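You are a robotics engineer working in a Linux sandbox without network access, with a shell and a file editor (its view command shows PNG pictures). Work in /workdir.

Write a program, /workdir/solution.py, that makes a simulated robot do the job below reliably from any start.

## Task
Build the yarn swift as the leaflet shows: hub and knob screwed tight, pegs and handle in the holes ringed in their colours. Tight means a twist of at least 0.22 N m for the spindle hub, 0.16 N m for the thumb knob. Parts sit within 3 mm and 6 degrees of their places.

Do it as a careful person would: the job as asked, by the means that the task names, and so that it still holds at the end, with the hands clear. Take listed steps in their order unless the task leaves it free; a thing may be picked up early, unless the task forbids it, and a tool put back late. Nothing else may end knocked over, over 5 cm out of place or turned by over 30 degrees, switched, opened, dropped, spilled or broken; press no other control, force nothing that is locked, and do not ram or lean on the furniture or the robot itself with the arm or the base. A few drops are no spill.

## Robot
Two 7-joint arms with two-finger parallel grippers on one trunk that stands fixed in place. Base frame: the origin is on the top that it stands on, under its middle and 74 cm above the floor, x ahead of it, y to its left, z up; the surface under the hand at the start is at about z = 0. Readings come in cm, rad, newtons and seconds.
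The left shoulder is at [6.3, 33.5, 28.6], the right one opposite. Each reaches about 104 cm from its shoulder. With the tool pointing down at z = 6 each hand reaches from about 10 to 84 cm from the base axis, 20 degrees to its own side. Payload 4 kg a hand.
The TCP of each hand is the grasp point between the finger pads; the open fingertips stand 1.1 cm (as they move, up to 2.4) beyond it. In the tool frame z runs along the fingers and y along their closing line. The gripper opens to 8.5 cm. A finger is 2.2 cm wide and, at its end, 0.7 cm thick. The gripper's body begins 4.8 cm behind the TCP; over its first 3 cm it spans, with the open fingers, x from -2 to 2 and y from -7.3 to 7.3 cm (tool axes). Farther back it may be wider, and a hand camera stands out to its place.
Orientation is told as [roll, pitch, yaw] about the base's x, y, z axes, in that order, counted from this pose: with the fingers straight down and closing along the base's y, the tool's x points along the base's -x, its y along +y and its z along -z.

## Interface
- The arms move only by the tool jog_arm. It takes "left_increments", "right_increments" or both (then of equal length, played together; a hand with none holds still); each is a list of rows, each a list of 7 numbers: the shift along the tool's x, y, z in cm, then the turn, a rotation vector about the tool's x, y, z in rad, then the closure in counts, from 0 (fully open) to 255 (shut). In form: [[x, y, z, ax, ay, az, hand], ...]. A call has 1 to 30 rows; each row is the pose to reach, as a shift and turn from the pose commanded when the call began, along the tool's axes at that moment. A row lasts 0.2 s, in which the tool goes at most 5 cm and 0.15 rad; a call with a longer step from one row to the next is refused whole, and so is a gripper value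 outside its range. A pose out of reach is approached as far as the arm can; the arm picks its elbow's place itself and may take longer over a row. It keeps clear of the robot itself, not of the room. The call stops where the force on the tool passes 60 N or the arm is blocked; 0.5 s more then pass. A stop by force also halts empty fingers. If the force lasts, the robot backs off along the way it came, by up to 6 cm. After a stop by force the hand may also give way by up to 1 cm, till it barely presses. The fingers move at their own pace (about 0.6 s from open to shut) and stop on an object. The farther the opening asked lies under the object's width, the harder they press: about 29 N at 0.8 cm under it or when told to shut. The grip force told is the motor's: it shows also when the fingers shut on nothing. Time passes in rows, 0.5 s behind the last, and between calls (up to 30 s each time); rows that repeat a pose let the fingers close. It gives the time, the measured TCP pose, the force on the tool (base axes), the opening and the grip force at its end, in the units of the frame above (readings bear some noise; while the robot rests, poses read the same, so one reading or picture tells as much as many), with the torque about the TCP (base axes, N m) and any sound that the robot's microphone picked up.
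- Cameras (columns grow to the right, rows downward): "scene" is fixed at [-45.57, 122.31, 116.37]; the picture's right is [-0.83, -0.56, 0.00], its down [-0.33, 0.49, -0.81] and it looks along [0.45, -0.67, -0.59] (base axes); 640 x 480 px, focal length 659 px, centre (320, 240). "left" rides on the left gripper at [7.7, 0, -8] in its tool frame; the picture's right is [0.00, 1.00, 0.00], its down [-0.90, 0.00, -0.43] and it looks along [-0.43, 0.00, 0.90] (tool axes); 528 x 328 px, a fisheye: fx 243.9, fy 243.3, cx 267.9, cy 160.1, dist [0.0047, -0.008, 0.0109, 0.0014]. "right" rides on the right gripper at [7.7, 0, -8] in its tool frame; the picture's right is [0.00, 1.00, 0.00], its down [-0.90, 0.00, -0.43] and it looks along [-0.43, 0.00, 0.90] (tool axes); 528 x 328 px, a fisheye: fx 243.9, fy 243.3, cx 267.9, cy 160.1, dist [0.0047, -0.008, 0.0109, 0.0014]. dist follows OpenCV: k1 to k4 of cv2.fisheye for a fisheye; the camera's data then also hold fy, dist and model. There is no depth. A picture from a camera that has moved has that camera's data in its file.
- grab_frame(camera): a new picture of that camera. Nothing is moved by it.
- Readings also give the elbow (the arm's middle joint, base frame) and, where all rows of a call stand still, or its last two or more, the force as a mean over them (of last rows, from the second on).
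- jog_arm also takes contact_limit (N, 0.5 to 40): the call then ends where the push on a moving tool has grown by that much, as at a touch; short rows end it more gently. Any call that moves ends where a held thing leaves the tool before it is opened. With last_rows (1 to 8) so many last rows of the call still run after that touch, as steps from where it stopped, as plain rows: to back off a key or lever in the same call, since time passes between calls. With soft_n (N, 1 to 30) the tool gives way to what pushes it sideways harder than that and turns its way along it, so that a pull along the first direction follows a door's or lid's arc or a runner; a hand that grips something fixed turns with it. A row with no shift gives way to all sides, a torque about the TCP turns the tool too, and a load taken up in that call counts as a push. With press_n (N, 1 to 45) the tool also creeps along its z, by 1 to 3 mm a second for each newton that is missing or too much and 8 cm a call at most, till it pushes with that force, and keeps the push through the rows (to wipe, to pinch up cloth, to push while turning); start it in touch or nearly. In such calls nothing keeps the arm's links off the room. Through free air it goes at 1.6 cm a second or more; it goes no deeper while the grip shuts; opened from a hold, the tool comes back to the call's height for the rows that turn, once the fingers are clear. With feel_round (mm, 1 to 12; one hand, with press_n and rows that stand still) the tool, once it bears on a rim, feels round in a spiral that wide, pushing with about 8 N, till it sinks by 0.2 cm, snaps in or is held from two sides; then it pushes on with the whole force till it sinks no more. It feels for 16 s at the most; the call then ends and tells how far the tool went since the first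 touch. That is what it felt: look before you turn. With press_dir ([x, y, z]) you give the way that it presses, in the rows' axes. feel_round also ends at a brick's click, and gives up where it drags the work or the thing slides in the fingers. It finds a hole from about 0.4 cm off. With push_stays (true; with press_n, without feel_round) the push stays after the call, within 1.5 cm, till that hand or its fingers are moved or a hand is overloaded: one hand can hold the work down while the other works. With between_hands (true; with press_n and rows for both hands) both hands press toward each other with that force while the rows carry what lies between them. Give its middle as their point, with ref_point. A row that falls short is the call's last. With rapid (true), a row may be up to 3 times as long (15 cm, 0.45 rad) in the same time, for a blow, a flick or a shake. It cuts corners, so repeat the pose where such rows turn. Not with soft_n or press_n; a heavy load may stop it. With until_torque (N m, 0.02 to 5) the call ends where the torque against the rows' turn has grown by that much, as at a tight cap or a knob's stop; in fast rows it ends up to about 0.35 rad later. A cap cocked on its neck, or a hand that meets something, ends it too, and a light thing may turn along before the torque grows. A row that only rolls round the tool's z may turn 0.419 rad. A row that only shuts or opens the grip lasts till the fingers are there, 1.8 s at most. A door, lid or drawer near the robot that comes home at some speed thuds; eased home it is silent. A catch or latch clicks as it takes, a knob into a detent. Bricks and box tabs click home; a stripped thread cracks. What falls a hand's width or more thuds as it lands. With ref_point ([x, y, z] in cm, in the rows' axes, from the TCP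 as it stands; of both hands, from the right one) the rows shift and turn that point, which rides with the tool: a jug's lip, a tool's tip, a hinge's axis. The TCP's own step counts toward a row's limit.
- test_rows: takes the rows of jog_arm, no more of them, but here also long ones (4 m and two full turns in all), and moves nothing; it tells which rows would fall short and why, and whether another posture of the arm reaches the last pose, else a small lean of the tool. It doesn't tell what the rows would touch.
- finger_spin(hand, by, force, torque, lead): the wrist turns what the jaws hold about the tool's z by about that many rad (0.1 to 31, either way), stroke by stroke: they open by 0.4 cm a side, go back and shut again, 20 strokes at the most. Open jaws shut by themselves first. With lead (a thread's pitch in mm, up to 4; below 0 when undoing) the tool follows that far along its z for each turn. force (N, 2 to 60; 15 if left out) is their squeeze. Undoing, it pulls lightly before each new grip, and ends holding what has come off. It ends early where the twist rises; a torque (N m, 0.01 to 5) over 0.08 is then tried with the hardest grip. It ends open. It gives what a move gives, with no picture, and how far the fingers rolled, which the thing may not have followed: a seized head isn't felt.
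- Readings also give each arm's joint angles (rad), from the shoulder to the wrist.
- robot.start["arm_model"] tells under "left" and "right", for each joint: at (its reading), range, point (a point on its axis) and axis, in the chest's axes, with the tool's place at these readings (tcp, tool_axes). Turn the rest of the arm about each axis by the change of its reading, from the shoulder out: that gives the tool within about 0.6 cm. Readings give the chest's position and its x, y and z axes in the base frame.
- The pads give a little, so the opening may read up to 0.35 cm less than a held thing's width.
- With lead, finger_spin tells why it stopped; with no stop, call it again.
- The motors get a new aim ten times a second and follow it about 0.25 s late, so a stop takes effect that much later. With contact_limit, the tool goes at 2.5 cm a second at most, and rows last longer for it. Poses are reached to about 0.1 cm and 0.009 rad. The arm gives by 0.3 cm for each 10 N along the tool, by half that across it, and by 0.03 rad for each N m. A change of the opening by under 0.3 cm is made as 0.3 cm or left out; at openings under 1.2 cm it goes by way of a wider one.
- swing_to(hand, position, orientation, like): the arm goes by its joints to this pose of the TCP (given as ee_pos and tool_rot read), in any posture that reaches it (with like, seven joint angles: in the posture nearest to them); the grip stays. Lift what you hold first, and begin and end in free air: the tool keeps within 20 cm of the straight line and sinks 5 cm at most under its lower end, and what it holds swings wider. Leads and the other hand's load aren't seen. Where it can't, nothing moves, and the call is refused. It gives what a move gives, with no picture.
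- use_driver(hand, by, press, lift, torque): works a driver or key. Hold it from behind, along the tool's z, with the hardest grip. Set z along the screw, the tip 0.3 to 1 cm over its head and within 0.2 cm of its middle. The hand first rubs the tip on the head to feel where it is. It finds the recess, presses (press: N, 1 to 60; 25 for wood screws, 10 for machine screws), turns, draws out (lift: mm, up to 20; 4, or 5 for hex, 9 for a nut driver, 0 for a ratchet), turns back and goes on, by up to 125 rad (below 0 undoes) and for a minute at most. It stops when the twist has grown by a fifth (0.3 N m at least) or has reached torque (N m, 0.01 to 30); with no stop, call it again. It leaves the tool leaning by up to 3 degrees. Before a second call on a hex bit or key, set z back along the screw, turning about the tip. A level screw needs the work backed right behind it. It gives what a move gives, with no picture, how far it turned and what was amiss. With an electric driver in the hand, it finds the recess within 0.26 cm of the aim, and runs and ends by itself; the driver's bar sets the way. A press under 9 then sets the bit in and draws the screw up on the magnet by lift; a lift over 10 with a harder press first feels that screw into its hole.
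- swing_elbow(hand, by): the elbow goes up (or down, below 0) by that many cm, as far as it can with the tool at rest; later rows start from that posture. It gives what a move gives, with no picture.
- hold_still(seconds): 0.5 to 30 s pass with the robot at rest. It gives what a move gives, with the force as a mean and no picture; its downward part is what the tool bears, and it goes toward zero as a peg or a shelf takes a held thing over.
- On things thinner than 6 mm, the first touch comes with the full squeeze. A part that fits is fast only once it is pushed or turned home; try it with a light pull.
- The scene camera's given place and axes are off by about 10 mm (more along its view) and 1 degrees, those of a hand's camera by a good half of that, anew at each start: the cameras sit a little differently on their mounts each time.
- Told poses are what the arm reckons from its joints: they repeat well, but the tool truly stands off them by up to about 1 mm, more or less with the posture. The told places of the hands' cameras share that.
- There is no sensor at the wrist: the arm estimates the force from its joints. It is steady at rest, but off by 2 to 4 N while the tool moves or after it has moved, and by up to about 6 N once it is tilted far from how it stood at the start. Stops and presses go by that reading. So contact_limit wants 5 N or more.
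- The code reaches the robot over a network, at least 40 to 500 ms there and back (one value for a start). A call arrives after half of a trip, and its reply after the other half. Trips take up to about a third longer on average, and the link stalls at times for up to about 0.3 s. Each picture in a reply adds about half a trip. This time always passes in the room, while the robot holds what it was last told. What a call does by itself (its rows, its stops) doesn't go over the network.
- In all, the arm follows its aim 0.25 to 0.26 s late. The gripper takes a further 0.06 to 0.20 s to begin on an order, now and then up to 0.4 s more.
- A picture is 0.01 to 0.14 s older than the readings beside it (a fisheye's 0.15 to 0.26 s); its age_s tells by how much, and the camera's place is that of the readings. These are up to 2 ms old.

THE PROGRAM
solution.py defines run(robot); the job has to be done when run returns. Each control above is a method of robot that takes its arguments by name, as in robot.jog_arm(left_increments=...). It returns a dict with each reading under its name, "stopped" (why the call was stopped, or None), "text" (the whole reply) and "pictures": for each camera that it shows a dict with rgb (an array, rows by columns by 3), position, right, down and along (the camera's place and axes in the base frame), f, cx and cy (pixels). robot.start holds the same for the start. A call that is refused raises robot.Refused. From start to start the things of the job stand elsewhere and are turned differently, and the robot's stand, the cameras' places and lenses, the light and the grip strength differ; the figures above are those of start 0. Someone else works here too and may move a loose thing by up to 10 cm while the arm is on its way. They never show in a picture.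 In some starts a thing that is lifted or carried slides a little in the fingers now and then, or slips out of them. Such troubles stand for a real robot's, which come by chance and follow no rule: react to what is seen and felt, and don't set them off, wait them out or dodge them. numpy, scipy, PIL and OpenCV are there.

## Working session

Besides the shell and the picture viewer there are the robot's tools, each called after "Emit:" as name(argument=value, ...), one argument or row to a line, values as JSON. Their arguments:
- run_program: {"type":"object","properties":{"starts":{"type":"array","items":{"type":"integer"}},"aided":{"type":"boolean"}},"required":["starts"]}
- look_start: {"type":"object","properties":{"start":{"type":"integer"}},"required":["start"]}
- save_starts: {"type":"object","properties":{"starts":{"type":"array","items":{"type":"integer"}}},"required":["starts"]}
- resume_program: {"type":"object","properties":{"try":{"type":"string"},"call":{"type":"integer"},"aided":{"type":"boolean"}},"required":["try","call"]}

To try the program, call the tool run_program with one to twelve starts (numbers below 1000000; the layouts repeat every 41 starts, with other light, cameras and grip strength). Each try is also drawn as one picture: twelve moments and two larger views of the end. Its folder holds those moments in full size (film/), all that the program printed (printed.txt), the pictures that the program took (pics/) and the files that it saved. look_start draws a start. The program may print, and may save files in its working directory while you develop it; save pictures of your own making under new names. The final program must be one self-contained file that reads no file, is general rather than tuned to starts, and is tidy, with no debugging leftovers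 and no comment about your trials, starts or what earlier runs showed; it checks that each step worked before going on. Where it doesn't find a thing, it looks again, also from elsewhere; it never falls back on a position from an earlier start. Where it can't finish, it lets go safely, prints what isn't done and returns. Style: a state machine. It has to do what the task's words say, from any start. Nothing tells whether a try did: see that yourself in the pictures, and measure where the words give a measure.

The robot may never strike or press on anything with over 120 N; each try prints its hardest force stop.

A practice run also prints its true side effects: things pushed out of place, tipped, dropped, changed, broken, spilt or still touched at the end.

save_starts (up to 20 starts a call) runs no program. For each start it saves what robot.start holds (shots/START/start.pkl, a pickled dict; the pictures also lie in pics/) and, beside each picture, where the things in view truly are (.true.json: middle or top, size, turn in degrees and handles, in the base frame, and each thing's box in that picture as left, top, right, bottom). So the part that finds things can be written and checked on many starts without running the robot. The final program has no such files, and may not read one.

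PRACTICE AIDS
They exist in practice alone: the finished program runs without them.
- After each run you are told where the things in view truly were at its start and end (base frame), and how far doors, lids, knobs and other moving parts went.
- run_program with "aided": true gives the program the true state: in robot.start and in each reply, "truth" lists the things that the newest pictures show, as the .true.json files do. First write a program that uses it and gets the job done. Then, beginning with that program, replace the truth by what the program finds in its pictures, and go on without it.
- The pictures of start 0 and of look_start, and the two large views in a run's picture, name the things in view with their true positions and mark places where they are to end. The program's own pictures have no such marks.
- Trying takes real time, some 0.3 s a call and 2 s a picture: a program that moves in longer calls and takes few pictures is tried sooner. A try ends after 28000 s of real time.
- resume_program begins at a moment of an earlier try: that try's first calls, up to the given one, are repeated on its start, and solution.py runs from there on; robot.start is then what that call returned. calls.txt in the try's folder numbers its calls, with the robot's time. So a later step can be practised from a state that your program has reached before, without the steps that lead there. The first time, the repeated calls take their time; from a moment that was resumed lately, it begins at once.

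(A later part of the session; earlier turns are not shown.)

```bash
cd /workdir; cat src/g_watch.py src/z_dev.py
```

```text
# ---------------------------------------------------------------- keeping the scene up to date

BARS = (*ARMS, "studded foot bar", "cross foot bar")
SEARCH_ORDER = (*ARMS, "peg block", *BARS[2:], "spindle hub", "thumb knob", "winding handle", "bearing ring", "skein peg")
NUDGED = (0.3, 0.3, 0, 0, 0, 0.05)
IN_HAND = (0.15, 0.1, 0.15, 0.003, 0.03, 0.003)
SLID_IN_HAND = (1.0, 0.1, 1.0, 0.01, 0.3, 0.01)


class Lookout:
    """Brings the scene in line with the pictures."""

    def __init__(self, scene):
        self.scene = scene
        self.block_holes = BLOCK_HOLES[:4]

    @property
    def lost(self):
        scene = self.scene
        pegs_due = [part for part in scene.loose if part.name == "skein peg" and part.last_seen is None]
        parts = [part for part in [scene.block, *scene.loose] if part.pose is None and (scene.block.pose is not None or part not in pegs_due)]
        return sorted(parts, key=lambda part: SEARCH_ORDER.index(part.name))

    @property
    def bars(self):
        return [part for part in self.scene.things if part.name in BARS]

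    def is_plausible(self, part):
        return self.scene.on_table(part.middle, -1) and all(
            norm(other.cloud - part.middle).min() > (0.5 if part.has_fallen else 1.15) for other in self.scene.things if other is not part)

    def survey(self, views):
        """Find the table, the leaflet and the parts, correcting the cameras roughly on the way."""
        scene = self.scene
        for part in [scene.leaflet, scene.block, *scene.loose]:
            part.pose = part.last_seen = part.hole = None
        for hand in scene.hands:
            hand.table_tint = table_tint([view for view in views if view.hand is hand])
        for view in views:
            view.label()
        self.find_room(views)
        arms = [scene.part(name) for name in ARMS]
        for arm in arms:
            find(arm, views, scene.things, self.is_plausible, 0.3, stances(arm.shape)[:1])
        calibrate(self.bars, views, scene.things, (1.5, 0.8, 0.4))
        for arm in arms:
            arm.pose = None
        self.seek(views, 0.6, [part for part in self.lost if not part.shape.is_turned])
        calibrate(self.bars, views, scene.things, (0.6, 0.3))
        self.find_room(views)
        self.seek(views, 0.65)

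    def find_room(self, views):
        self.scene.table = find_table(views)
        self.scene.leaflet.pose = find_leaflet(views, azimuth(self.scene.table[:, 0]))

    def seek(self, views, least, parts=None):
        """Search the views for what is lost."""
        for part in parts or self.lost:
            if part is self.scene.block:
                self.find_block(views, least)
            elif not part.has_fallen:
                find(part, views, self.scene.things, self.is_plausible, least)
                note("find", part.name, part.pose is not None and part.middle, truth(part))  # dev
            elif not self.find_in_place(part, views):
                self.find_fallen(part, views, least)

    def find_fallen(self, part, views, least):
        """Search for a part that may lie any way up: on the table, else on something low, else on the swift's arms."""
        scene, best = self.scene, (least, None)
        for height in (0, 2.4, ARM_LEVEL + ARM_HEIGHT)[:2 + (len(scene.built) > 4)] if len(views) > 1 else ():
            rests = [shifted(stance, UP * height) for stance in stances(part.shape)]
            part.pose = None
            score = find(part, views, scene.things, self.is_plausible, best[0] + 0.04 * (height > 0), rests, ASKEW if height else ON_TABLE)
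            note("find fallen", part.name, height, score, part.pose is not None and part.middle, truth(part))  # dev
            best = max(best, (score, part.pose), key=lambda entry: entry[0])
            if best[0] > 0.82:
                break
        part.pose = best[1]
        if part.pose is not None:
            settle(part, views, scene.things)
            note("   settled", part.middle, part.pose[2, :3], truth(part))  # dev

    def find_in_place(self, part, views):
        """Look for a part that was lost near its place in the swift."""
        scene, step = self.scene, self.scene.todo[0]
        if part.name == step.part and step.entry and norm((part.last_seen - scene.place(step)[:3, 3])[:2]) < 4:
            if self.height_over(part, step, views, 0.68) is None:
                part.pose = None
        return part.pose is not None

    def find_block(self, views, least):
        """Find the peg block, and the holes in which its pegs stand."""
        scene, block = self.scene, self.scene.block
        pegs = [part for part in scene.loose if part.name == "skein peg" and part.pose is None and part.last_seen is None]
        block.shape = filled_block(self.block_holes)
        score = find(block, views, scene.things, self.is_plausible, least)
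        block.shape = SHAPES["peg block"]
        note("find block", score, block.pose is not None and block.middle, truth(block))  # dev
        if block.pose is not None:
            places = {x: block.pose @ flat_pose(x, 0, BLOCK_HEIGHT - TENON) for x in BLOCK_HOLES}
            holes = sorted(places, key=lambda x: -likeness(Part("skein peg", places[x]), views, scene.things)[0])
            for peg, x in zip(pegs, holes):
                peg.pose, peg.hole = places[x], x

    def lose(self, part):
        """Mark the part as lost; the peg block and the pegs in it are lost together."""
        if part is self.scene.block or part.hole is not None:
            pegs = [peg for peg in self.scene.loose if peg.hole is not None]
            part, self.block_holes = self.scene.block, [peg.hole for peg in pegs]
            for peg in pegs:
                peg.pose, peg.hole = None, None
        part.lose()

    def confirm(self, part, view):
        """Refine the part's pose from a close view; says whether it is there."""
        before, others = part.pose, self.scene.things
        spread = (0.5, 0.5, 0, 0, 0, 0.02 if part.name != "thumb knob" and part.shape.is_turned and part.upright else 0.2)
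        matched = fit(part, [view], others, spread, (1.0, 0.4, 0.15))
        score, sight = likeness(part, [view], others)
        note("confirm", part.name, "matched", matched, "like", score, "sight", sight, "moved", part.pose[:2, 3] - before[:2, 3], truth(part))  # dev
        if matched < 0.45 or score < 0.6:
            part.pose = before
        return part.pose is not before

    def notice_changes(self, view, busy):
        """Follow the loose things near the camera, and mark those as lost whose places are bare."""
        scene = self.scene
        for part in [scene.block, *scene.loose]:
            if part is busy or part.pose is None or part.hole is not None or norm(part.cloud[::10] - view.eye).min() > 35:
                continue
            score, sight = likeness(part, [view], scene.things)
            if sight > 0.3 and score < 0.3:
                note("gone?", part.name, score, sight, truth(part))  # dev
                self.lose(part)
            elif sight > 0.3 and part is not scene.block:
                before = part.pose
                if fit(part, [view], scene.things, NUDGED, (0.8, 0.3)) < 0.5:
                    part.pose = before

    def riders(self, arm):
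        return [part for part in self.scene.built if part.name == arm or part.shape.is_turned and part.step.on == arm]

    def set_swift(self, poses):
        for part, T in zip(self.scene.built, poses):
            part.pose = T
        self.scene.site = poses[0]

    def move_swift(self, parts, motion):
        self.set_swift([motion @ part.pose if part in parts else part.pose for part in self.scene.built])

    def track_swift(self, views):
        """Refine the pose of what is built, whose arms may have turned; says whether it is there."""
        scene, built = self.scene, self.scene.built
        if not built:
            return True
        lower, upper = self.riders("lower arm"), self.riders("upper arm")
        before = [part.pose for part in built]
        best = (0.0, before)
        for reaches, slack in (((0.5, 0.2, 0.1), 1), ((2.5, 1.0, 0.4, 0.15), 5)):
            self.set_swift(before)
            if lower and slack > 1:
                self.best_turn(lower + upper, views)
            axis = built[0].pose
            groups = [(built, axis, (0.3 * slack, 0.3 * slack, 0, 0, 0, 0.03 * slack)), (lower + upper, axis, (0, 0, 0, 0, 0, 0.1)),
                      (lower, axis, (0.02, 0.02, 0, 0, 0, 0.01)), (upper, axis, (0.02, 0.02, 0, 0, 0, 0.01))]
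            matched = fit_groups(built, views, scene.things, [group for group in groups if group[0]], reaches)
            scores, sights = np.array([likeness(part, views, scene.things) for part in built if part.name in BARS]).T
            score = np.average(scores, weights=sights ** 2)
            note("   swift matched", matched, "like", score, truth(*[p for p in built if p.name in BARS and p.name[0] != "c"]))  # dev
            if score > 0.55 and matched > max(0.45, best[0] + 0.05):
                best = (matched, [part.pose for part in built])
            if best[0] > 0.7:
                break
        self.set_swift(best[1])
        return best[0] > 0

    def best_turn(self, parts, views):
        """Turn the parts about the spindle to where the pictures show the arms."""
        axis, scores = self.scene.built[0].pose, []
        notch = axis @ flat_pose(0, 0, 0, deg(6)) @ inverse(axis)
        self.move_swift(parts, np.linalg.matrix_power(inverse(notch), 15))
        for k in range(-14, 16):
            self.move_swift(parts, notch)
            scores.append(sum(likeness(part, views, self.scene.things)[0] for part in parts if part.name in BARS) - 0.002 * abs(k))
        self.move_swift(parts, np.linalg.matrix_power(inverse(notch), 29 - int(np.argmax(scores))))

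    def find_swift(self, views):
        """Search for what is built by its uppermost bar."""
        scene = self.scene
        bar = [part for part in scene.built if part.name in BARS][-1]
        model, others = Part(bar.name), [part for part in scene.things if part not in scene.built]
        find(model, views, others, lambda part: norm(part.middle - bar.middle) < 25, 0.45, [pose(UP * bar.pose[2, 3])])
        if model.pose is None:
            return False
        flip = np.pi * (abs(wrap(model.yaw - bar.yaw)) > np.pi / 2)
        shift = model.pose @ flat_pose(0, 0, 0, flip) @ inverse(bar.pose)
        self.move_swift(scene.built, shift)
        found = self.track_swift(views)
        if not found:
            self.move_swift(scene.built, inverse(shift))
        return found

    def measure_hold(self, hand, view):
        """Refine how the load sits between the fingers, where it may have slid or turned; says whether it is seen there."""
        part, others = hand.load, self.scene.things
        pad, before = hand.pose @ pose((0, 0, fingertip(hand.opening) - 1.0)), part.pose
        matched = fit(part, [view], others, IN_HAND, (0.4, 0.15, 0.1), pad)
        best = (matched + likeness(part, [view], others)[0], part.pose)
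        first = best[0]  # dev
        if matched < 0.75:
            starts = []
            for pitch, x, z in itertools.product(deg(np.arange(-80, 81, 10)), (-0.8, 0, 0.8), (0, 0.8)):
                part.pose = pad @ motion([x, 0, z, 0, pitch, 0]) @ inverse(pad) @ before
                starts.append((likeness(part, [view], others)[0] - 0.1 * abs(pitch), part.pose))
            for _, part.pose in [best] + sorted(starts, key=lambda start: -start[0])[:4]:
                matched = fit(part, [view], others, SLID_IN_HAND, (1.0, 0.4, 0.15), pad)
                best = max(best, (matched + likeness(part, [view], others)[0] - 0.1, part.pose), key=lambda entry: entry[0])
        part.pose = best[1]
        change = inverse(pad) @ part.pose @ inverse(before) @ pad  # dev
        note("   hold", first, best[0], "slid", change[:3, 3], np.degrees(rotvec(change)[1]), truth(part))  # dev
        hand.hold = inverse(hand.pose) @ part.pose
        return best[0] > 0.9

    def sag(self, step, view):
        """How far the step's hole lies below its level: a tenon that bears on the rim pushes its arm down."""
        scene, arm = self.scene, self.scene.part(step.on)
        before = arm.pose
        fit(arm, [view], scene.things, (0.1, 0.1, 0.05, 0.01, 0.1, 0.03), (1.0, 0.4, 0.15))
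        sunk, arm.pose = scene.place(step)[2, 3], before
        return scene.place(step)[2, 3] - sunk

    def height_over(self, part, step, views, least=0.55):
        """How far the part sits above its place, on the upright line through it; None if it isn't seen there."""
        scene, starts = self.scene, []
        others = [other for other in scene.things if other is not part]
        place = scene.place(step)
        flips = (0, np.pi) if part.name == "upper arm" else deg([0, 15, 30]) if part.name == "thumb knob" else (0,)
        for lift, flip in itertools.product(np.arange(0, step.entry + 0.3, 0.5), flips):
            part.pose = place @ flat_pose(0, 0, lift, flip)
            starts.append((likeness(part, views, others)[0] - 0.03 * lift, part.pose))
        part.pose = max(starts, key=lambda start: start[0])[1]
        spread = (0.03, 0.03, 0.5, 0.01, 0.01, 0.01 if part.shape.is_turned and part.name != "thumb knob" else 0.2)
        matched = fit(part, views, others, spread, (0.8, 0.3, 0.1), pose(part.pose[:3, 3]))
        score, sight = likeness(part, views, others)
        note("   sits", part.name, part.pose[:3, 3] - place[:3, 3], "matched", matched, "like", score, sight, truth(part))  # dev
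        return part.pose[2, 3] - place[2, 3] if matched > least - 0.1 and score > least else None


import pickle, time, traceback, sys, glob, types
class Watchdog(BaseException): pass
class Guard:
    def __init__(s, robot): s.robot, s.start, s.Refused, s.t0, s.n = robot, robot.start, robot.Refused, time.time(), 0
    def __getattr__(s, name):
        def call(**kw):
            s.n += 1
            if s.n > 1500 or time.time() - s.t0 > LIMIT_REAL or DEV["t"] > LIMIT_SIM or DEV.get("troubles", 0) > LIMIT_TROUBLES:
                raise Watchdog(f"calls {s.n} real {time.time() - s.t0:.0f} sim {DEV['t']} troubles {DEV.get('troubles')}")
            reply = getattr(s.robot, name)(**kw)
            DEV["calls"] = s.n
            return reply
        return call
class Saver(pickle.Pickler):
    def persistent_id(s, o):
        if isinstance(o, Guard): return ("robot",)
        if isinstance(o, Shape): return next((("shape", k) for k, v in SHAPES.items() if v is o), None)
        if isinstance(o, type) and globals().get(o.__name__) is o and o.__module__ == __name__: return ("class", o.__name__)
        if isinstance(o, View): return ("view",)
        if isinstance(o, Step): return ("step", next(k for k, v in enumerate(STEPS) if v is o))
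class Loader(pickle.Unpickler):
    def persistent_load(s, k):
        return s.robot if k[0] == "robot" else SHAPES[k[1]] if k[0] == "shape" else globals()[k[1]] if k[0] == "class" else STEPS[k[1]] if k[0] == "step" else None
_plan = Builder.plan
def plan(self):
    try:
        for k in ("pictures", "truth"): self.hands[0].readings.pop(k, None)
        Saver(open(f"state_{DEV['t']:07.1f}.pkl", "wb")).dump(self); note("   saved, call", DEV.get("calls"), "real", time.time() - self.robot.t0)
    except Exception as e: note("save failed", repr(e))
    return _plan(self)
Builder.plan = plan
def run(robot):
    DEV["log"] = open("log.txt", "w"); robot = Guard(robot)
    try:
        if robot.start["time_s"] > 5:
            DEV["t"] = robot.start["time_s"]
            name = min(glob.glob(f"/workdir/runs/{RESUME}/state_*.pkl"), key=lambda n: abs(float(n[-11:-4]) - DEV["t"])); note(name)
            loader = Loader(open(name, "rb")); loader.robot = robot; builder = loader.load(); builder.views = []; builder.put_off = getattr(builder, "put_off", set()); DEV["scene"] = builder.scene
            builder.hands[0].readings.update(robot.start); builder.run(State.PLAN)
        else:
            Builder(robot).run()
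    except (Exception, Watchdog): note(traceback.format_exc()); print(traceback.format_exc()[-500:])
    note("END real", time.time() - robot.t0)
    pickle.dump(DEV["pics"], open("out.pkl", "wb"))
```

```bash
cd /workdir; sed -n 1,300p src/h_build.py
```

```text
# ---------------------------------------------------------------- the state machine

State = enum.Enum("State", "SURVEY CALIBRATE CHOOSE_SITE PLAN PICK CARRY SET_DOWN TIP_OVER INSERT SCREW CHECK "
                           "TURN_ARMS INSPECT RECOVER SEARCH GIVE_UP DONE")

SURVEY_POINT = np.array([36.0, 21.0, 44.0])
SWEEP = deg([90, 180, 270])
SEARCH_POINTS = [(36, 21), (36, -21), (38, 50), (38, -50), (20, 0), (48, 0), (5, 65), (5, -65)]
TROUBLES_PER_STEP = 8
AT_THE_SWIFT = (State.INSERT, State.SCREW, State.CHECK, State.TURN_ARMS)
STROKE, SEATED = deg(235), 0.28
PALM = 4.87  # how far the palm lies behind the TCP
PALM_PRESS, PAD_PRESS = 0.75, 0.35  # how far the hand is sent on past a touch; the arm answers with about 23 N a cm


def is_pressed_by_palm(part):
    return part.name == "spindle hub"


class Builder:
    """Each state is a method that returns the next state; a Trouble leads to RECOVER."""

    def __init__(self, robot):
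        self.robot = robot
        readings = dict(robot.start)
        self.hands = [Hand(robot, side, readings) for side in ("left", "right")]
        self.scene = Scene(self.hands)
        self.lookout = Lookout(self.scene)
        DEV["scene"] = self.scene  # dev
        self.todo = self.scene.todo
        self.hand, self.parked = None, set()
        self.move, self.fitting, self.wanted_askew = None, False, 0.0
        self.views = []
        self.calibrated, self.swift_lost = False, False
        self.put_off = set()
        self.troubles, self.shifts = 0, 0

    def run(self, state=State.SURVEY):
        while state is not State.DONE:
            note(state.name, self.todo[0].part if self.todo else "")  # dev
            try:
                state = getattr(self, state.name.lower())()
            except (Trouble, self.robot.Refused) as trouble:
                print(f"{state.name}: {trouble}")
                note("TROUBLE", state.name, trouble); DEV["troubles"] = DEV.get("troubles", 0) + 1  # dev
                self.swift_lost |= state in AT_THE_SWIFT
                self.troubles += 1
                state = State.DONE if state is State.GIVE_UP else State.RECOVER if self.troubles <= TROUBLES_PER_STEP else State.GIVE_UP
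        print("Not done: " + ", ".join(step.part for step in self.todo) if self.todo else "The yarn swift is built.")

    # ------------------------------------------------------------ getting about

    def use(self, hand):
        """Make this the hand at work, and park the other one out of its way."""
        for other in self.hands:
            if other is not hand and other not in self.parked:
                self.park(other)
        self.hand = hand
        self.parked.discard(hand)

    def park(self, hand):
        for direction in (60, 85, 110, 135):
            rest = np.array([hand.sign * deg(direction), 32, 36, np.clip(hand.here[3], deg(100), deg(260)), 0, 0])
            if self.scene.gap(gripper_boxes(FULL_OPENING), hand.place_of(rest), self.scene.obstacles(), 5) > 4.9 and self.travel(hand, rest):
                self.parked.add(hand)
                return
        raise Trouble(f"found no way to park the {hand.side} hand")

    def travel(self, hand, end):
        """Go to the hand coordinates by a free way; says whether there was one."""
        route = self.scene.route(hand, hand.here, end, hand.opening, hand.load, hand.hold)
        if route is None or not hand.reaches(route):
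            return False
        hand.follow(route, *((3.0, 0.11) if hand.load else ()))
        return True

    def hover(self, hand, point, height, twist):
        """Go to look down from over the point, as far as the hand reaches it and higher where something is in the way."""
        direction, radius = hand.coordinates(flat_pose(*point[:2]))[:2]
        obstacles = self.scene.obstacles()
        for lift, reach in itertools.product((0, 6, 12), (56, 48, 40)):
            end = np.array([direction, np.clip(radius, 31, reach), height + lift, twist, 0, 0])
            if self.scene.gap(gripper_boxes(hand.opening), hand.place_of(end), obstacles, 3) > 2.5:
                return self.travel(hand, end)
        return False

    def nearest_hand(self, point):
        return min(self.hands, key=lambda hand: abs(norm(point[:2] - hand.base[:2]) - 42) + 8 * (hand is not self.hand))

    def sweep(self, hand, twists=SWEEP):
        return twists if hand.here[3] < np.pi else twists[::-1]

    def observe(self, busy=None):
        """Take a picture with the hand at work, and follow the loose things in it."""
        view = self.hand.look()
        self.views = [view]
        self.lookout.notice_changes(view, busy)
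        return view

    def track_swift(self):
        """Follow the swift in the last picture, or else in another one from higher up; says whether the last one did."""
        hand, lookout = self.hand, self.lookout
        if lookout.track_swift(self.views):
            return True
        hand.follow([shifted(hand.pose, UP * 9)])
        self.observe(hand.load)
        if not lookout.track_swift(self.views) and not lookout.find_swift(self.views):
            self.swift_lost = True
            raise Trouble("the swift isn't where it stood")
        return False

    # ------------------------------------------------------------ the first look

    def survey(self):
        """Look over the whole table from high up, with both hands."""
        sweeps, self.views = {hand: self.sweep(hand) for hand in self.hands}, []
        for k in range(len(SWEEP)):
            paths = {}
            for hand, twists in sweeps.items():
                hand.closure = 220
                end = hand.coordinates(pose(SURVEY_POINT * (1, hand.sign, 1), TOOL_DOWN))
                end[3] = twists[k]
                risen = hand.here + (0, 0, np.clip(32 - hand.here[2], 0, 8), 0, 0, 0)
                paths[hand] = densify([hand.pose] + [hand.place_of(c) for c in between([risen, end])])
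            follow(paths)
            self.views += [hand.look(labelled=False) for hand in self.hands]
        self.parked.clear()
        self.lookout.survey(self.views)
        if self.scene.leaflet.pose is None:
            print("The leaflet isn't seen.")
        return State.CALIBRATE if self.lookout.bars else State.SEARCH

    def calibrate(self):
        """Look at a bar from close by and from all sides, which tells how each camera sits on its hand."""
        for hand in self.hands:
            self.use(hand)
            bar = min(self.lookout.bars, key=lambda bar: abs(norm(bar.middle - hand.base) - 40))
            for twist, height in zip(self.sweep(hand, deg([65, 140, 220, 295])), (9, 18, 9, 13)):
                if self.hover(hand, bar.middle, height, twist):
                    self.views.append(hand.look())
        matched = calibrate(self.lookout.bars, self.views, self.scene.things, (0.6, 0.3, 0.1))
        for hand in self.hands: note("mount", hand.side, hand.correction[:3, 3], np.degrees(rotvec(hand.correction)), matched)  # dev
        if matched < 0.5:
            self.views = []
            raise Trouble("the pictures of the bars don't agree")
        for part in self.scene.loose:
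            if part.shape.is_turned and part.hole is None:
                part.pose = None
        self.lookout.seek(self.views, 0.65)
        self.calibrated = True
        return State.SEARCH

    def search(self):
        """Look for whatever is lost where it was last seen, and for what is needed now all over the table as well."""
        lookout, scene = self.lookout, self.scene
        places = [part.last_seen for part in self.missing if part.last_seen is not None]
        places = [scene.site[:3, 3]] * self.swift_lost + places if scene.built else places
        for k, point in enumerate(map(np.array, places + SEARCH_POINTS)):
            if k >= len(places) and self.calibrated:
                self.put_off.update(lookout.lost)
            if not self.missing and not self.swift_lost:
                break
            self.look_round(point)
            self.swift_lost = self.swift_lost and not (lookout.track_swift(self.views) or lookout.find_swift(self.views))
            lookout.seek(self.views, 0.6 if k < len(places) else 0.68)
        if self.missing or self.swift_lost:
            self.troubles += 2
            raise Trouble("didn't find the " + ", the ".join([part.name for part in self.missing] + ["swift"] * self.swift_lost))
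        return State.CALIBRATE if not self.calibrated else State.PLAN if scene.built else State.CHOOSE_SITE

    @property
    def missing(self):
        """The lost things, but for those that were looked for in vain and aren't needed yet."""
        due = self.todo[0].part if self.todo else None
        at_hand = any(part.name == due and part.pose is not None for part in self.scene.loose)
        needed = [] if at_hand else [due] + ["peg block"] * (due == "skein peg")
        return [part for part in self.lookout.lost if part not in self.put_off or part.name in needed or not self.scene.built]

    def look_round(self, point):
        """Take pictures of the point from three sides."""
        hand, self.views = self.nearest_hand(point), []
        self.use(hand)
        hand.open(1.2)
        for twist in self.sweep(hand):
            if self.hover(hand, point, 22, twist):
                self.views.append(hand.look())

    def choose_site(self):
        scene = self.scene
        scene.site, stays = scene.best_site()
        if stays and not scene.blockers(self.todo[0]):
            self.build_in(scene.part("studded foot bar"))
        return State.PLAN

    # ------------------------------------------------------------ one part after the other

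    def build_in(self, part):
        self.scene.loose.remove(part)
        self.scene.built.append(part)
        part.step = self.todo.pop(0)
        if part.step.entry:
            part.pose = flat_pose(*self.scene.place(part.step)[:3, 3], part.yaw)
        self.troubles = self.shifts = 0
        note("BUILT", part.name)  # dev

    def is_on_thread(self, part):
        step = self.todo[0]
        return step.thread and part.name == step.part and self.scene.lift(part, step) < step.thread + 0.2

    def plan(self):
        """Choose the next move: clear the way, fit the next part, or first put it where it can be gripped for that."""
        scene = self.scene
        if self.missing or self.swift_lost:
            return State.SEARCH
        if not self.todo:
            return State.INSPECT
        step = self.todo[0]
        parts = [part for part in scene.things if part in scene.loose and part.name == step.part]
        parts.sort(key=lambda part: scene.room_of(part, FOOTPRINTS))
        for part in parts if step.entry else ():
            if not step.thread and scene.lift(part, step) < SEATED:
                self.build_in(part)
                return State.PLAN
            self.fitting = True
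            if self.is_on_thread(part):
                if self.choose(part, [(0.0, part.pose)], True, lifted=False):
                    return State.PICK
                raise Trouble(f"found no way to the {part.name} on its thread")
        blockers = scene.blockers(step)
        if self.shifts < 6 and any(self.choose_spot(part) for part in blockers):
            return State.PICK
        if any(scene.room_of(part, [step.part]) < -2.3 and (part.cloud[:, 2].max() > scene.place(step)[2, 3]) for part in blockers):
            raise Trouble(f"can't clear the place of the {step.part}")
        self.fitting = True
        if any(self.choose(part, scene.seats(step, part), step.thread > 0) for part in parts):
            return State.PICK
        neighbours = [other for other in scene.things if other in scene.loose and other.name not in (step.part, "skein peg")
                      and is_near(other, parts[0])]
        if self.shifts < 10 and any(self.choose_spot(part) for part in parts[:1] + neighbours):
            return State.PICK
        angle = scene.freeing_turn(parts[0])
        if self.shifts < 10 and angle is not None:
            self.wanted_askew = scene.askew + angle
            return State.TURN_ARMS
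        parts[0].lose()
        raise Trouble(f"found no way to take the {step.part}")

    def choose_spot(self, part):
        """Plan to put the part somewhere else on the table."""
        self.fitting = False
        can_stand = part.name != "skein peg" and (part.name != "winding handle" or part.upright)
        ways = [False] * can_stand + [True] * (part.shape.is_turned and not part.upright)
        found = any(self.choose(part, self.scene.spots(part, lying)) for lying in ways)
        self.shifts += found
        return found

    def choose(self, part, goals, straight=False, lifted=True):
        """Take the best move of the part to one of the goals for which the way is free and in reach."""
        scene = self.scene
        for move in itertools.islice(scene.moves(part, goals, self.hand, straight), 16):
            hand, grasp, place = move.hand, part.pose @ inverse(move.hold), move.goal @ inverse(move.hold)
            self.use(hand)
            approach = scene.route(hand, hand.here, hand.coordinates(shifted(grasp, UP * LOOK_HEIGHT)), move.opening)
            carry = approach and ([place] if not lifted else scene.route(
                hand, hand.coordinates(grasp), hand.coordinates(shifted(place, UP * LOOK_HEIGHT)), move.width, part, move.hold))
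            note("   try", part.name, hand.side, DEV["cost"], "from", hand.coordinates(grasp), "to", hand.coordinates(place), "open", move.opening, bool(approach), bool(carry))  # dev
            if carry and hand.reaches([*approach, *[grasp] * 3, *carry, *[place] * 3]):
                self.move = move
                return True
        return False

    def take(self):
        """Go over the move's part, look at it closely and grip it; says False if it has to be planned anew."""
        part, hand, hold, width, opening, _ = self.move
        scene = self.scene
        hand.open(opening)
        if not self.travel(hand, hand.coordinates(shifted(part.pose @ inverse(hold), UP * LOOK_HEIGHT))):
            raise Trouble(f"found no way to the {part.name}")
        before, view = part.pose, self.observe(part)
        if part in scene.built:
            if not self.track_swift():
                return False
        elif not self.lookout.confirm(part, view):
            self.lookout.lose(part)
            raise Trouble(f"the {part.name} isn't where it was")
        grasp = part.pose @ inverse(hold)
        if self.missing or norm(part.pose[:3, 3] - before[:3, 3]) > 1.5 or scene.shaft_gap(grasp, opening, scene.obstacles(part)) < 0.05:
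            self.troubles += 0.3
            return False
        hand.follow([shifted(grasp, UP * (LOOK_HEIGHT - 1))])
        short = hand.probe(grasp, 8, 0.5)
        if short > 0.3:
            if part in scene.loose:
                self.lookout.lose(part)
            raise Trouble(f"the fingers met something {short:.1f} cm above the {part.name}")
        note("   grasp off", hand.pose[:3, 3] - grasp[:3, 3])  # dev
        hand.grip(part, width)
        return True
```

```bash
cd /workdir; sed -n 301,600p src/h_build.py; cat dev/t18.py
```

```text
    def pick(self):
        if not self.take():
            return State.PLAN
        hand = self.hand
        if self.is_on_thread(hand.load):
            self.regrip(hand.load.pose[2, 3])
            return State.SCREW
        hand.hold = shifted(hand.hold, -np.array([0, apply(hand.hold, hand.load.shape.middle)[1], 0]))
        hand.follow([shifted(hand.pose, UP * 1.5)], 0.75)
        return State.CARRY

    def carry(self):
        """Bring the load over its goal."""
        hand, step = self.hand, self.todo[0]
        height = step.hover if self.fitting else 2.5
        if not self.travel(hand, hand.coordinates(shifted(self.move.goal @ inverse(hand.hold), UP * height))):
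            raise Trouble(f"found no way to carry the {hand.load.name}")
        return State.INSERT if self.fitting and step.entry else State.SET_DOWN

    def measure_hold(self, view):
        hand = self.hand
        if not self.lookout.measure_hold(hand, view):
            raise Trouble(f"the {hand.load.name} isn't seen between the fingers")

    def aim(self, goals):
        """The tool pose that brings the load, as it is held now, to the nearest of the goals that has room."""
        hand, scene = self.hand, self.scene
        options = [(cost + 2 * norm(rotvec(inverse(hand.load.pose) @ move.goal)), move)
                   for cost, move in scene.goal_costs(self.move._replace(hold=hand.hold), goals)]
        obstacles = scene.obstacles(hand.load)
        for _, move in sorted(options, key=lambda option: option[0]):
            if scene.drop_room(move, obstacles) < np.inf:
                self.move = move
                return move.goal @ inverse(move.hold)
        return None

    def approach(self, tool, height):
        """Hold the load at that height above its goal."""
        hand, above = self.hand, shifted(tool, UP * height)
        change = inverse(hand.pose) @ above
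        if norm(rotvec(change)) < 0.1 and norm(change[:3, 3]) < 4:
            hand.follow([pose(np.r_[above[:2, 3], max(above[2, 3], hand.pose[2, 3] - 1)], above[:3, :3]), above], 1.0)
        elif not self.travel(hand, hand.coordinates(above)):
            raise Trouble(f"found no way to bring the {hand.load.name} into line")

    def let_go(self):
        hand = self.hand
        hand.open(self.move.width + 1.0)
        hand.follow([shifted(hand.pose, UP * 1.0), shifted(hand.pose, UP * LOOK_HEIGHT)], 2.0)

    def set_down(self):
        """Lower the load onto the table, let go of it and see where it stands."""
        hand, part, goal = self.hand, self.hand.load, self.move.goal
        self.measure_hold(self.observe(part))
        if part.shape.is_turned:
            rotation = righted(part.pose, np.pi / 2 * (goal[2, 2] < 0.7))
            middle = apply(goal, part.shape.middle)
            goals = [(0.0, resting(part.shape, turn(UP * yaw) @ rotation, *middle[:2])) for yaw in deg(np.arange(0, 360, 30))]
        else:
            goals = [(0.0, goal)]
        tool = self.aim(goals)
        if tool is None:
            tool = shifted(hand.pose, -UP * part.cloud[:, 2].min())
        self.approach(tool, 1.2)
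        short = hand.probe(shifted(tool, -UP * 0.6), 5.5, 0.2) - 0.6
        note("   set down", short)  # dev
        if short > 1.0:
            raise Trouble(f"the {part.name} met something {short:.1f} cm above the table")
        if is_tipped(part, goal):
            return State.TIP_OVER
        self.let_go()
        part.pose = resting(part.shape, self.move.goal[:3, :3], *part.middle[:2])
        if not self.lookout.confirm(part, self.observe(part)):
            part.lose()
        elif self.fitting:
            self.build_in(part)
            self.scene.site = part.pose
        return State.PLAN

    def tip_over(self):
        """Draw the fingers back along the table, so that the upper one tips the bar over the edge on which it stands."""
        hand, part = self.hand, self.hand.load
        hand.open(self.move.width + 0.6)
        part.lose()
        back = shifted(hand.pose, -4.5 * heading(azimuth(hand.pose[:3, 2])) + UP * 0.3)
        hand.follow([back], 0.5)
        hand.follow([shifted(back, UP * LOOK_HEIGHT)], 2.0)
        return State.SEARCH

    def insert(self):
        """Line the load up with its place, seen in one picture with it, and lower it there.

        What a picture tells least well is the distance, so further attempts aim a little nearer to the camera and farther.
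        """
        hand, part, step, scene = self.hand, self.hand.load, self.todo[0], self.scene
        for nudge in (0, 0.2, -0.2, 0.4, -0.4):
            for is_first, gap in ((True, 0.8), (False, 0.3)):
                view = self.observe(part)
                if is_first or not step.has_tenon:
                    self.measure_hold(view)
                self.track_swift()
                seats = scene.seats(step, part)
                tool = self.aim(seats if part.shape.is_turned else [min(seats, key=lambda seat: abs(wrap(azimuth(seat[1][:, 0]) - part.yaw)))])
                if tool is None or step.thread and tool[2, 2] > -0.975:
                    raise Trouble(f"the {part.name} has turned too far in the fingers")
                tool = shifted(tool, nudge * heading(azimuth(tool[:3, 0])))
                self.approach(tool, step.entry - step.thread + gap)
            note("   over", (hand.pose[:3, 3] - tool[:3, 3]))  # dev
            if self.plug(tool, step) if step.has_tenon else self.lower(tool):
                return State.SCREW if step.thread else State.CHECK
            hand.follow([pose(np.r_[hand.pose[:2, 3], tool[2, 3] + step.hover], tool[:3, :3])], 0.7)
        raise Trouble(f"the {part.name} doesn't go into its place")

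    def lower(self, tool):
        """Lower the load by touch, feeling round where it bears on a rim; says whether it gets down to its place."""
        hand = self.hand
        short = hand.probe(shifted(tool, -UP * 0.7), 5.5, 0.25) - 0.7
        note("   lowered", short, hand.reading("ft_force"))  # dev
        for _ in range(2):
            if short > 0.25:
                hand.jog(hand.rows([hand.pose] * 5), press_n=7, feel_round=3, press_dir=list(-hand.pose[2, :3]))
                short = hand.pose[2, 3] - tool[2, 3]
                note("   felt", short, hand.pose[:2, 3] - tool[:2, 3])  # dev
        return short < 0.35

    def plug(self, tool, step):
        """Lower a tenon most of the way into its hole; says whether it goes in. The arms give too easily to tell by touch alone."""
        short = self.hand.probe(shifted(tool, UP * 0.35), 5.5, 0.2)
        sag = self.lookout.sag(step, self.observe(self.hand.load))
        note("   plugged", short, "sag", sag, self.hand.reading("ft_force"), truth(self.hand.load))  # dev
        return short + sag < 0.45

    def screw(self):
        """Turn the part down its thread stroke by stroke, pressing so that the foot stays put, and tighten it."""
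        hand, part, step = self.hand, self.hand.load, self.todo[0]
        seat = self.scene.place(step)[2, 3]
        level, turned = min(seat + step.thread, part.pose[2, 3]), 0.0
        hand.jog(hand.rows([shifted(hand.pose, -UP * 0.2)]))
        while turned < step.thread / PITCH + 4:
            before = hand.here[3]
            stopped = self.stroke(np.clip(before - TWIST_LOW, 0.1, STROKE), ROW_TURN, 1.3 * step.tight if level < seat + 0.3 else None)
            turns = max(0.5, before - hand.here[3]) / (2 * np.pi)
            level = hand.pose[2, 3] + PALM - SPINDLE_LENGTH if turned and is_pressed_by_palm(part) else max(seat, level - PITCH * turns)
            turned += turns
            note("   stroke", np.degrees(before - hand.here[3]), "turns", turned, "at", hand.pose[:3, 3], hand.reading("ft_force"), hand.reading("torque"), hand.opening, hand.reading("elbow")); self.peek()  # dev
            if stopped and self.tighten(step, level):
                return State.CHECK
            self.regrip(level)
        raise Trouble(f"the {part.name} doesn't get tight")

    def peek(self):  # dev
        if DEV["truth"] and abs(self.hand.here[3] - TWIST_LOW) > 0.7: self.hand.look(False); note("      ", [(t["name"][:5], t["yaw"], t["centre"][2]) for t in DEV["truth"] if t["name"] in ("spindle hub", "thumb knob", "studded foot bar", "lower arm")])  # dev

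    def stroke(self, angle, pace, twist=None):
        """Turn the load clockwise, following its thread; says whether the twist against it grew by that much."""
        hand = self.hand
        axis, count = pose(hand.load.pose[:3, 3]), int(angle / pace) + 1
        poses = [axis @ flat_pose(0, 0, -PITCH * a / (2 * np.pi), -a) @ inverse(axis) @ hand.pose for a in np.linspace(0, angle, count + 1)[1:]]
        stop = hand.jog(hand.rows(poses), **({"until_torque": twist} if twist else {}))
        if stop and "torque" not in stop:
            raise Trouble(f"the hand can't turn on ({stop})")
        return stop is not None

    def regrip(self, level, twist=TWIST_HIGH):
        """Let go of the part whose underside is at that level, roll back to that twist, grip it again and press on it.

        The hub is pressed with the palm on its spindle, which leaves all of the pads' friction for the twist.
        """
        hand, part = self.hand, self.hand.load
        width, low, _ = GRIPS[part.name]
        yaw = tool_angles(hand.pose)[0]
        back = max(0.0, twist - hand.here[3])
        part.pose = flat_pose(*part.pose[:2, 3], level, part.yaw)
        by_palm = is_pressed_by_palm(part)
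        press = PALM_PRESS if by_palm and level < self.scene.place(self.todo[0])[2, 3] + 0.3 else PAD_PRESS
        grasp = tool_pose(part.pose[:3, 3] + UP * (SPINDLE_LENGTH - PALM if by_palm else low + fingertip(width)), yaw)
        hand.open(width + 1.3)
        above, count = shifted(grasp, UP * (0.8 + PALM_PRESS)), int(back / 0.2) + 1
        rolls = [above @ flat_pose(0, 0, 0, -back * k / count) for k in range(1, count + 1)]
        hand.jog(hand.rows(densify([hand.pose, above]) + rolls))
        grasp = grasp @ flat_pose(0, 0, 0, -back)
        hand.jog(hand.rows([shifted(grasp, UP * lift) for lift in ((0.3, 0.0, -press / 2, -press) if by_palm else (0.3, 0.0))]))
        hand.grip(part, width)
        if not by_palm:
            hand.jog(hand.rows([shifted(hand.pose, -UP * press)]))

    def tighten(self, step, level):
        """Turn on slowly as hard as the pads hold; says whether the part stands up to more than its twist, before and after."""
        for twist in (1.15 * step.tight, None, None, 1.15 * step.tight):
            self.regrip(level, deg(150))
            before = self.hand.here[3]  # dev
            held = self.stroke(0.4, 0.05, twist)
            note("   tighten", twist, held, np.degrees(before - self.hand.here[3]), self.hand.pose[:3, 3], self.hand.reading("ft_force"), self.hand.reading("torque"), self.hand.opening); self.peek()  # dev
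            if twist and not held:
                return False
        return True

    def check(self):
        """Let go, and see that the part sits in its place."""
        part, step = self.hand.load, self.todo[0]
        self.let_go()
        self.observe(part)
        self.track_swift()
        height = self.lookout.height_over(part, step, self.views)
        if height is None:
            part.pose = self.scene.place(step)
            part.lose()
            raise Trouble(f"the {part.name} isn't in its place")
        if height > SEATED:
            raise Trouble(f"the {part.name} sits {height:.1f} cm too high")
        self.build_in(part)
        return State.PLAN

    # ------------------------------------------------------------ the end

    def inspect(self):
        """Look at the whole swift from two sides: are the pegs and the handle in, and the arms over the foot bars?"""
        scene = self.scene
        hand = self.nearest_hand(scene.site[:3, 3])
        self.use(hand)
        hand.open(1.2)
        self.views = [hand.look() for twist in self.sweep(hand, deg([110, 230])) if self.hover(hand, scene.site[:3, 3], 30, twist)]
        self.track_swift()
        for part in scene.built[8:]:
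            score, sight = likeness(part, self.views, scene.things)
            note("   inspect", part.name, score, sight)  # dev
            if sight > 0.3 and score < 0.35:
                scene.built.remove(part)
                scene.loose.append(part)
                self.todo.append(part.step)
                part.lose()
        if self.todo:
            raise Trouble("something has come out of its hole")
        note("   askew", np.degrees(scene.askew))  # dev
        if abs(scene.askew) > deg(2.5) and self.shifts < 8:
            self.wanted_askew = 0.0
            return State.TURN_ARMS
        self.park(hand)
        return State.DONE

    def turn_arms(self):
        """Turn the arms about the spindle: back over the foot bars, or out of the way of a part that has fallen."""
        def angle():
            return np.clip(wrap(self.wanted_askew - scene.askew, np.pi), -0.8, 0.8)

        scene, lookout = self.scene, self.lookout
        self.shifts += 1
        if not any(self.choose(arm, [(0.0, scene.about_spindle(angle()) @ arm.pose)], lifted=False) for arm in scene.arms):
            raise Trouble("found no way to turn the arms")
        if self.take():
            hand, whole = self.hand, angle()
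            hand.load = None
            hand.follow([scene.about_spindle(whole * k / 12) @ hand.pose for k in range(1, 13)])
            lookout.move_swift(lookout.riders("lower arm") + lookout.riders("upper arm"), scene.about_spindle(whole))
            self.let_go()
        return State.PLAN

    # ------------------------------------------------------------ when something goes wrong

    def recover(self):
        """Put down what is held, or else get clear and look again."""
        hand, self.views = self.hand, []
        if hand is None:
            return State.SURVEY
        if hand.load and self.is_on_thread(hand.load):
            self.let_go()
        if hand.load:
            part, self.fitting = hand.load, False
            hand.probe(shifted(hand.pose, UP * 5), 15, 0.5)
            lying = part.shape.is_turned and (part.name == "skein peg" or part.pose[2, 2] < 0.5)
            if self.aim(self.scene.spots(part, lying)) is not None:
                return State.CARRY
            raise Trouble(f"found no place to put the {part.name} down")
        if hand.opening > 0.45 and hand.closure == SHUT:
            hand.open(hand.opening + 1.0)
        hand.probe(shifted(hand.pose, UP * np.clip(16 - hand.pose[2, 3], 0, LOOK_HEIGHT)), 15, 0.5)
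        return State.SEARCH

    def give_up(self):
        """Lower what is held till it rests, let go of it, and draw back."""
        hand = self.hand
        if hand and hand.load:
            hand.probe(shifted(hand.pose, -UP * hand.load.cloud[:, 2].min()), 6, 0.5)
            self.let_go()
        if hand:
            self.park(hand)
        return State.DONE


def run(robot):
    Builder(robot).run()
"""planning-only test of fallen parts: t18.py state part n seed"""
from dv import *
import copy,io
S=src('abcdefghz'); g=S; norm=S['norm']; LOG=io.StringIO(); S['DEV']['log']=LOG
class R:
    Refused=KeyError; t0=0
    def test_rows(s,**k): return {'text':'every row is in reach'}
def loadb(name):
    L=S['Loader'](open(name,'rb')); L.robot=R(); b=L.load(); b.put_off=set(); S['DEV']['scene']=b.scene; return b
def tele(h,c):
    T=h.place_of(c); h.readings[h.side+'_ee_pos']=T[:3,3]; h.readings[h.side+'_tool_rot']=S['Rotation'].from_matrix(T[:3,:3]@S['TOOL_DOWN']).as_euler('xyz')
    j=list(h.readings[h.side+'_joint angles']); j[6]=(np.pi-c[3])*h.sign; h.readings[h.side+'_joint angles']=j
def use(b,h): b.hand=h
S['Builder'].use=use
rng=np.random.default_rng(int(sys.argv[4])); name=sys.argv[2]; res=[]; only=[int(k) for k in sys.argv[5:]]
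for trial in range(int(sys.argv[3])):
    b=loadb(rng.choice(glob.glob('/workdir/runs/'+sys.argv[1]))); sc=b.scene
    if not b.todo or b.todo[0].part!=name: continue
    for h in b.hands: tele(h,np.array([h.sign*1.0,32,36,3.1,0,0]))
    cand=[p for p in sc.loose if p.name==name]; part=cand[0]; home=part.middle
    for p in cand[1:]: sc.loose.remove(p); sc.fixtures.append(p) if 0 else None
    part.hole=None; part.last_seen=home
    st=S['stances'](part.shape)[1:]+S['stances'](part.shape)[:1]*(name in('bearing ring','thumb knob') or not part.shape.is_turned)
    if name=='bearing ring': st=st[1:]
    while 1:
        c=(home+(sc.site[:3,3]-home)*rng.uniform(0,1)**1.5)[:2]+rng.normal(0,5,2); yaw=rng.uniform(0,6.3)
        part.pose=S['resting'](part.shape,S['turn']([0,0,yaw])@st[rng.integers(len(st))][:3,:3],*c)
        ob=sc.obstacles(part); ob[:,3]=0
        if S['box_gap'](part.shape.boxes,part.pose,ob,1)>0.15 and sc.on_table(part.middle,2): break
    if only and trial not in only: continue
    start=part.pose; seq=[]; t0=time.time(); gap=S['box_gap'](part.shape.boxes,part.pose,ob,9)
    for k in range(8):
        try: s=S['_plan'](b).name
        except S['Trouble'] as e: seq.append('FAIL '+str(e)); break
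        if s=='PICK':
            m=b.move
            if b.fitting: seq.append('fit'); break
            seq.append(m.part.name[:5]+':%.1f'%m.goal[2,2]); m.part.pose=m.goal
            if S['is_tipped'](m.part,m.goal):
                lv=S['turn']([0,0,-m.part.yaw])@m.goal[:3,:3]; roll=S['rotvec'](lv)[0]; r0=S['rotvec'](S['turn']([0,0,-m.part.yaw])@start[:3,:3])[0]
                roll=np.sign(roll)*np.floor(abs(roll)/(np.pi/2))*np.pi/2
                m.part.pose=S['resting'](part.shape,S['turn']([0,0,m.part.yaw])@S['turn']([roll,0,0]),*m.part.middle[:2])
        elif s=='TURN_ARMS':
            a=np.clip(S['wrap'](b.wanted_askew-sc.askew,np.pi),-.8,.8); b.shifts+=1
            ok=any(b.choose(arm,[(0.0,sc.about_spindle(a)@arm.pose)],lifted=False) for arm in sc.arms); seq.append('turn%.0f%s'%(np.degrees(a),'' if ok else 'FAIL'))
            if not ok: break
            b.lookout.move_swift(b.lookout.riders('lower arm')+b.lookout.riders('upper arm'),sc.about_spindle(a))
        else: seq.append(s); break
    res.append(seq[-1]=='fit')
    print(trial,np.round(start[:3,3],1),'axis',start[:3,2].round(1),'gap %.1f site %.0f'%(gap,norm((start-sc.site)[:2,3])),seq,'%.0fs'%(time.time()-t0),flush=True)
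    if only:
        print(LOG.getvalue()[-600:]); step=b.todo[0]; print('hole',sc.place(step)[:3,3],'part',part.pose[:3,3],part.pose[:3,2]); ob=sc.obstacles(part)
        for g_ in S['grasps'](part):
            for h in b.hands:
                hold=S['inverse'](g_.tool)@part.pose; st_=(h.strain(g_.tool),h.strain(S['shifted'](g_.tool,S['UP']*7)))
                if max(st_)<99:
                    m=S['Move'](part,h,hold,g_.width,0); gc=list(sc.goal_costs(m,sc.seats(step,part)))
                    print(h.side,np.degrees(h.coordinates(g_.tool)[3:5]).round(),np.round(st_,1),sc.grip_room(part,g_,ob),len(gc),sorted(round(float(c+sc.drop_room(o,ob)),1) for c,o in gc)[:5])
print(sum(res),len(res))
if only and len(sys.argv)>5:
    pass
```

```bash
cd /workdir/dev; timeout 250 python3 t18.py '028_start3/state_007[47]*' "skein peg" 40 0 4 11 37 2>&1 | cut -c1-220
```

```text
4 [ 32.6 -41.1   0.9] axis [0.8 0.5 0. ] gap 0.2 site 39 ['skein:0.0', 'skein:0.0', 'skein:0.0', 'skein:0.0', 'skein:0.0', 'skein:0.0', 'skein:0.0', 'skein:0.0'] 5s
2.53  3.65 -0.    0.  ] open 3.15 True True
   0.0    try skein peg right 1.68 from [-0.46 33.8   2.53  3.65 -0.    0.  ] to [-0.46 33.8   2.53  3.65 -0.    0.  ] open 3.15 True True
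   0.0    try skein peg right 1.68 from [-0.46 33.8   2.53  3.65 -0.    0.  ] to [-0.46 33.8   2.53  3.65 -0.    0.  ] open 3.15 True True
   0.0    try skein peg right 1.68 from [-0.46 33.8   2.53  3.65 -0.    0.  ] to [-0.46 33.8   2.53  3.65 -0.    0.  ] open 3.15 True True
   0.0    try skein peg right 1.68 from [-0.46 33.8   2.53  3.65 -0.    0.  ] to [-0.46 33.8   2.53  3.65 -0.    0.  ] open 3.15 True True

hole [ 29.88 -15.02   7.4 ] part [ 31.31 -48.23   0.87] [1.   0.05 0.  ]
right [ 29. -15.] [4.2 0.3] (0.0, 3.1500000000000004) 0 []
right [29.  0.] [2.7 2.7] (0.0, 3.1500000000000004) 0 []
right [208. -45.] [0. 0.] (0.0, 3.1500000000000004) 0 []
right [208. -35.] [0. 0.] (0.0, 3.1500000000000004) 0 []
right [209. -28.] [0. 0.] (0.0, 3.1500000000000004) 0 []
right [209. -15.] [0. 0.] (0.0, 3.1500000000000004) 0 []
right [209.  -0.] [0. 0.] (0.0, 3.1500000000000004) 0 []
11 [ 19.7 -18.1   0.9] axis [0.6 0.8 0. ] gap 1.0 site 18 ['skein:0.0', 'skein:0.0', 'skein:0.0', 'skein:0.0', 'skein:0.0', 'skein:0.0', 'skein:0.0', 'skein:0.0'] 9s
25  2.53  4.59  0.    0.  ] open 3.15 True True
   0.0    try skein peg left 0.92 from [-0.53 37.25  2.53  4.59  0.    0.  ] to [-0.53 37.25  2.53  4.59  0.    0.  ] open 3.15 True True
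   0.0    try skein peg left 0.92 from [-0.53 37.25  2.53  4.59  0.    0.  ] to [-0.53 37.25  2.53  4.59  0.    0.  ] open 3.15 True True
   0.0    try skein peg left 0.92 from [-0.53 37.25  2.53  4.59  0.    0.  ] to [-0.53 37.25  2.53  4.59  0.    0.  ] open 3.15 True True
   0.0    try skein peg left 0.92 from [-0.53 37.25  2.53  4.59  0.    0.  ] to [-0.53 37.25  2.53  4.59  0.    0.  ] open 3.15 True True

hole [25.9   9.67  7.4 ] part [35.14 10.27  0.87] [0.61 0.79 0.  ]
left [ 84. -45.] [0.2 0.1] (inf, 0) 0 []
left [ 84. -35.] [0.2 0.1] (inf, 0) 0 []
left [ 84. -28.] [0.1 0. ] (inf, 0) 0 []
left [ 84. -15.] [0. 0.] (np.float64(0.19311849465621012), 3.1500000000000004) 0 []
left [83. -0.] [0. 0.] (0.0, 3.1500000000000004) 0 []
left [82. 15.] [0.9 0.4] (0.0, 3.1500000000000004) 0 []
left [261. -45.] [0. 0.] (0.0, 3.1500000000000004) 0 []
left [262. -35.] [0. 0.] (0.0, 3.1500000000000004) 0 []
left [262. -28.] [0. 0.] (0.0, 3.1500000000000004) 0 []
left [262. -15.] [0. 0.] (0.0, 3.1500000000000004) 0 []
right [177. -15.] [0.1 0.3] (0.0, 3.1500000000000004) 0 []
left [263.   0.] [0. 0.] (0.0, 3.1500000000000004) 0 []
right [177.   0.] [0. 0.] (0.0, 3.1500000000000004) 0 []
left [264.  15.] [0.5 0.1] (0.0, 3.1500000000000004) 0 []
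right [177.  15.] [0. 0.] (0.0, 3.1500000000000004) 0 []
right [177.  45.] [1. 1.] (inf, 0) 0 []
right [177.  55.] [1. 1.] (inf, 0) 0 []
37 [ 35.5 -21.9   0.9] axis [-1.   0.3  0. ] gap 2.6 site 21 ['turn-44', 'skein:0.0', 'skein:0.0', 'skein:0.0', 'skein:0.0', 'skein:0.0', 'skein:0.0', 'skein:0.0'] 7s
2.53  4.35 -0.    0.  ] open 3.15 True True
   0.0    try skein peg right 1.79 from [-0.46 33.65  2.53  4.35 -0.    0.  ] to [-0.46 33.65  2.53  4.35 -0.    0.  ] open 3.15 True True
   0.0    try skein peg right 1.79 from [-0.46 33.65  2.53  4.35 -0.    0.  ] to [-0.46 33.65  2.53  4.35 -0.    0.  ] open 3.15 True True
   0.0    try skein peg right 1.79 from [-0.46 33.65  2.53  4.35 -0.    0.  ] to [-0.46 33.65  2.53  4.35 -0.    0.  ] open 3.15 True True
   0.0    try skein peg right 1.79 from [-0.46 33.65  2.53  4.35 -0.    0.  ] to [-0.46 33.65  2.53  4.35 -0.    0.  ] open 3.15 True True

hole [ 20.73 -13.     7.4 ] part [ 32.57 -51.22   0.87] [0.73 0.68 0.  ]
right [ 71. -45.] [0.6 0.3] (np.float64(0.4650908591683417), 3.1500000000000004) 0 []
right [ 71. -35.] [0.6 0.3] (0.0, 3.1500000000000004) 0 []
right [ 70. -28.] [0.6 0.2] (0.0, 3.1500000000000004) 0 []
right [ 70. -15.] [0.2 0. ] (0.0, 3.1500000000000004) 0 []
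right [69.  0.] [0. 0.] (0.0, 3.1500000000000004) 0 []
right [68. 15.] [1.9 1.2] (0.0, 3.1500000000000004) 0 []
right [248. -45.] [0. 0.] (np.float64(0.09229950005507312), 3.1500000000000004) 0 []
right [248. -35.] [0. 0.] (0.0, 3.1500000000000004) 0 []
right [248. -28.] [0. 0.] (0.0, 3.1500000000000004) 0 []
right [248. -15.] [0. 0.] (0.0, 3.1500000000000004) 0 []
right [249.  -0.] [0. 0.] (0.0, 3.1500000000000004) 0 []
right [250.  15.] [1.1 0. ] (0.0, 3.1500000000000004) 0 []
0 3
```

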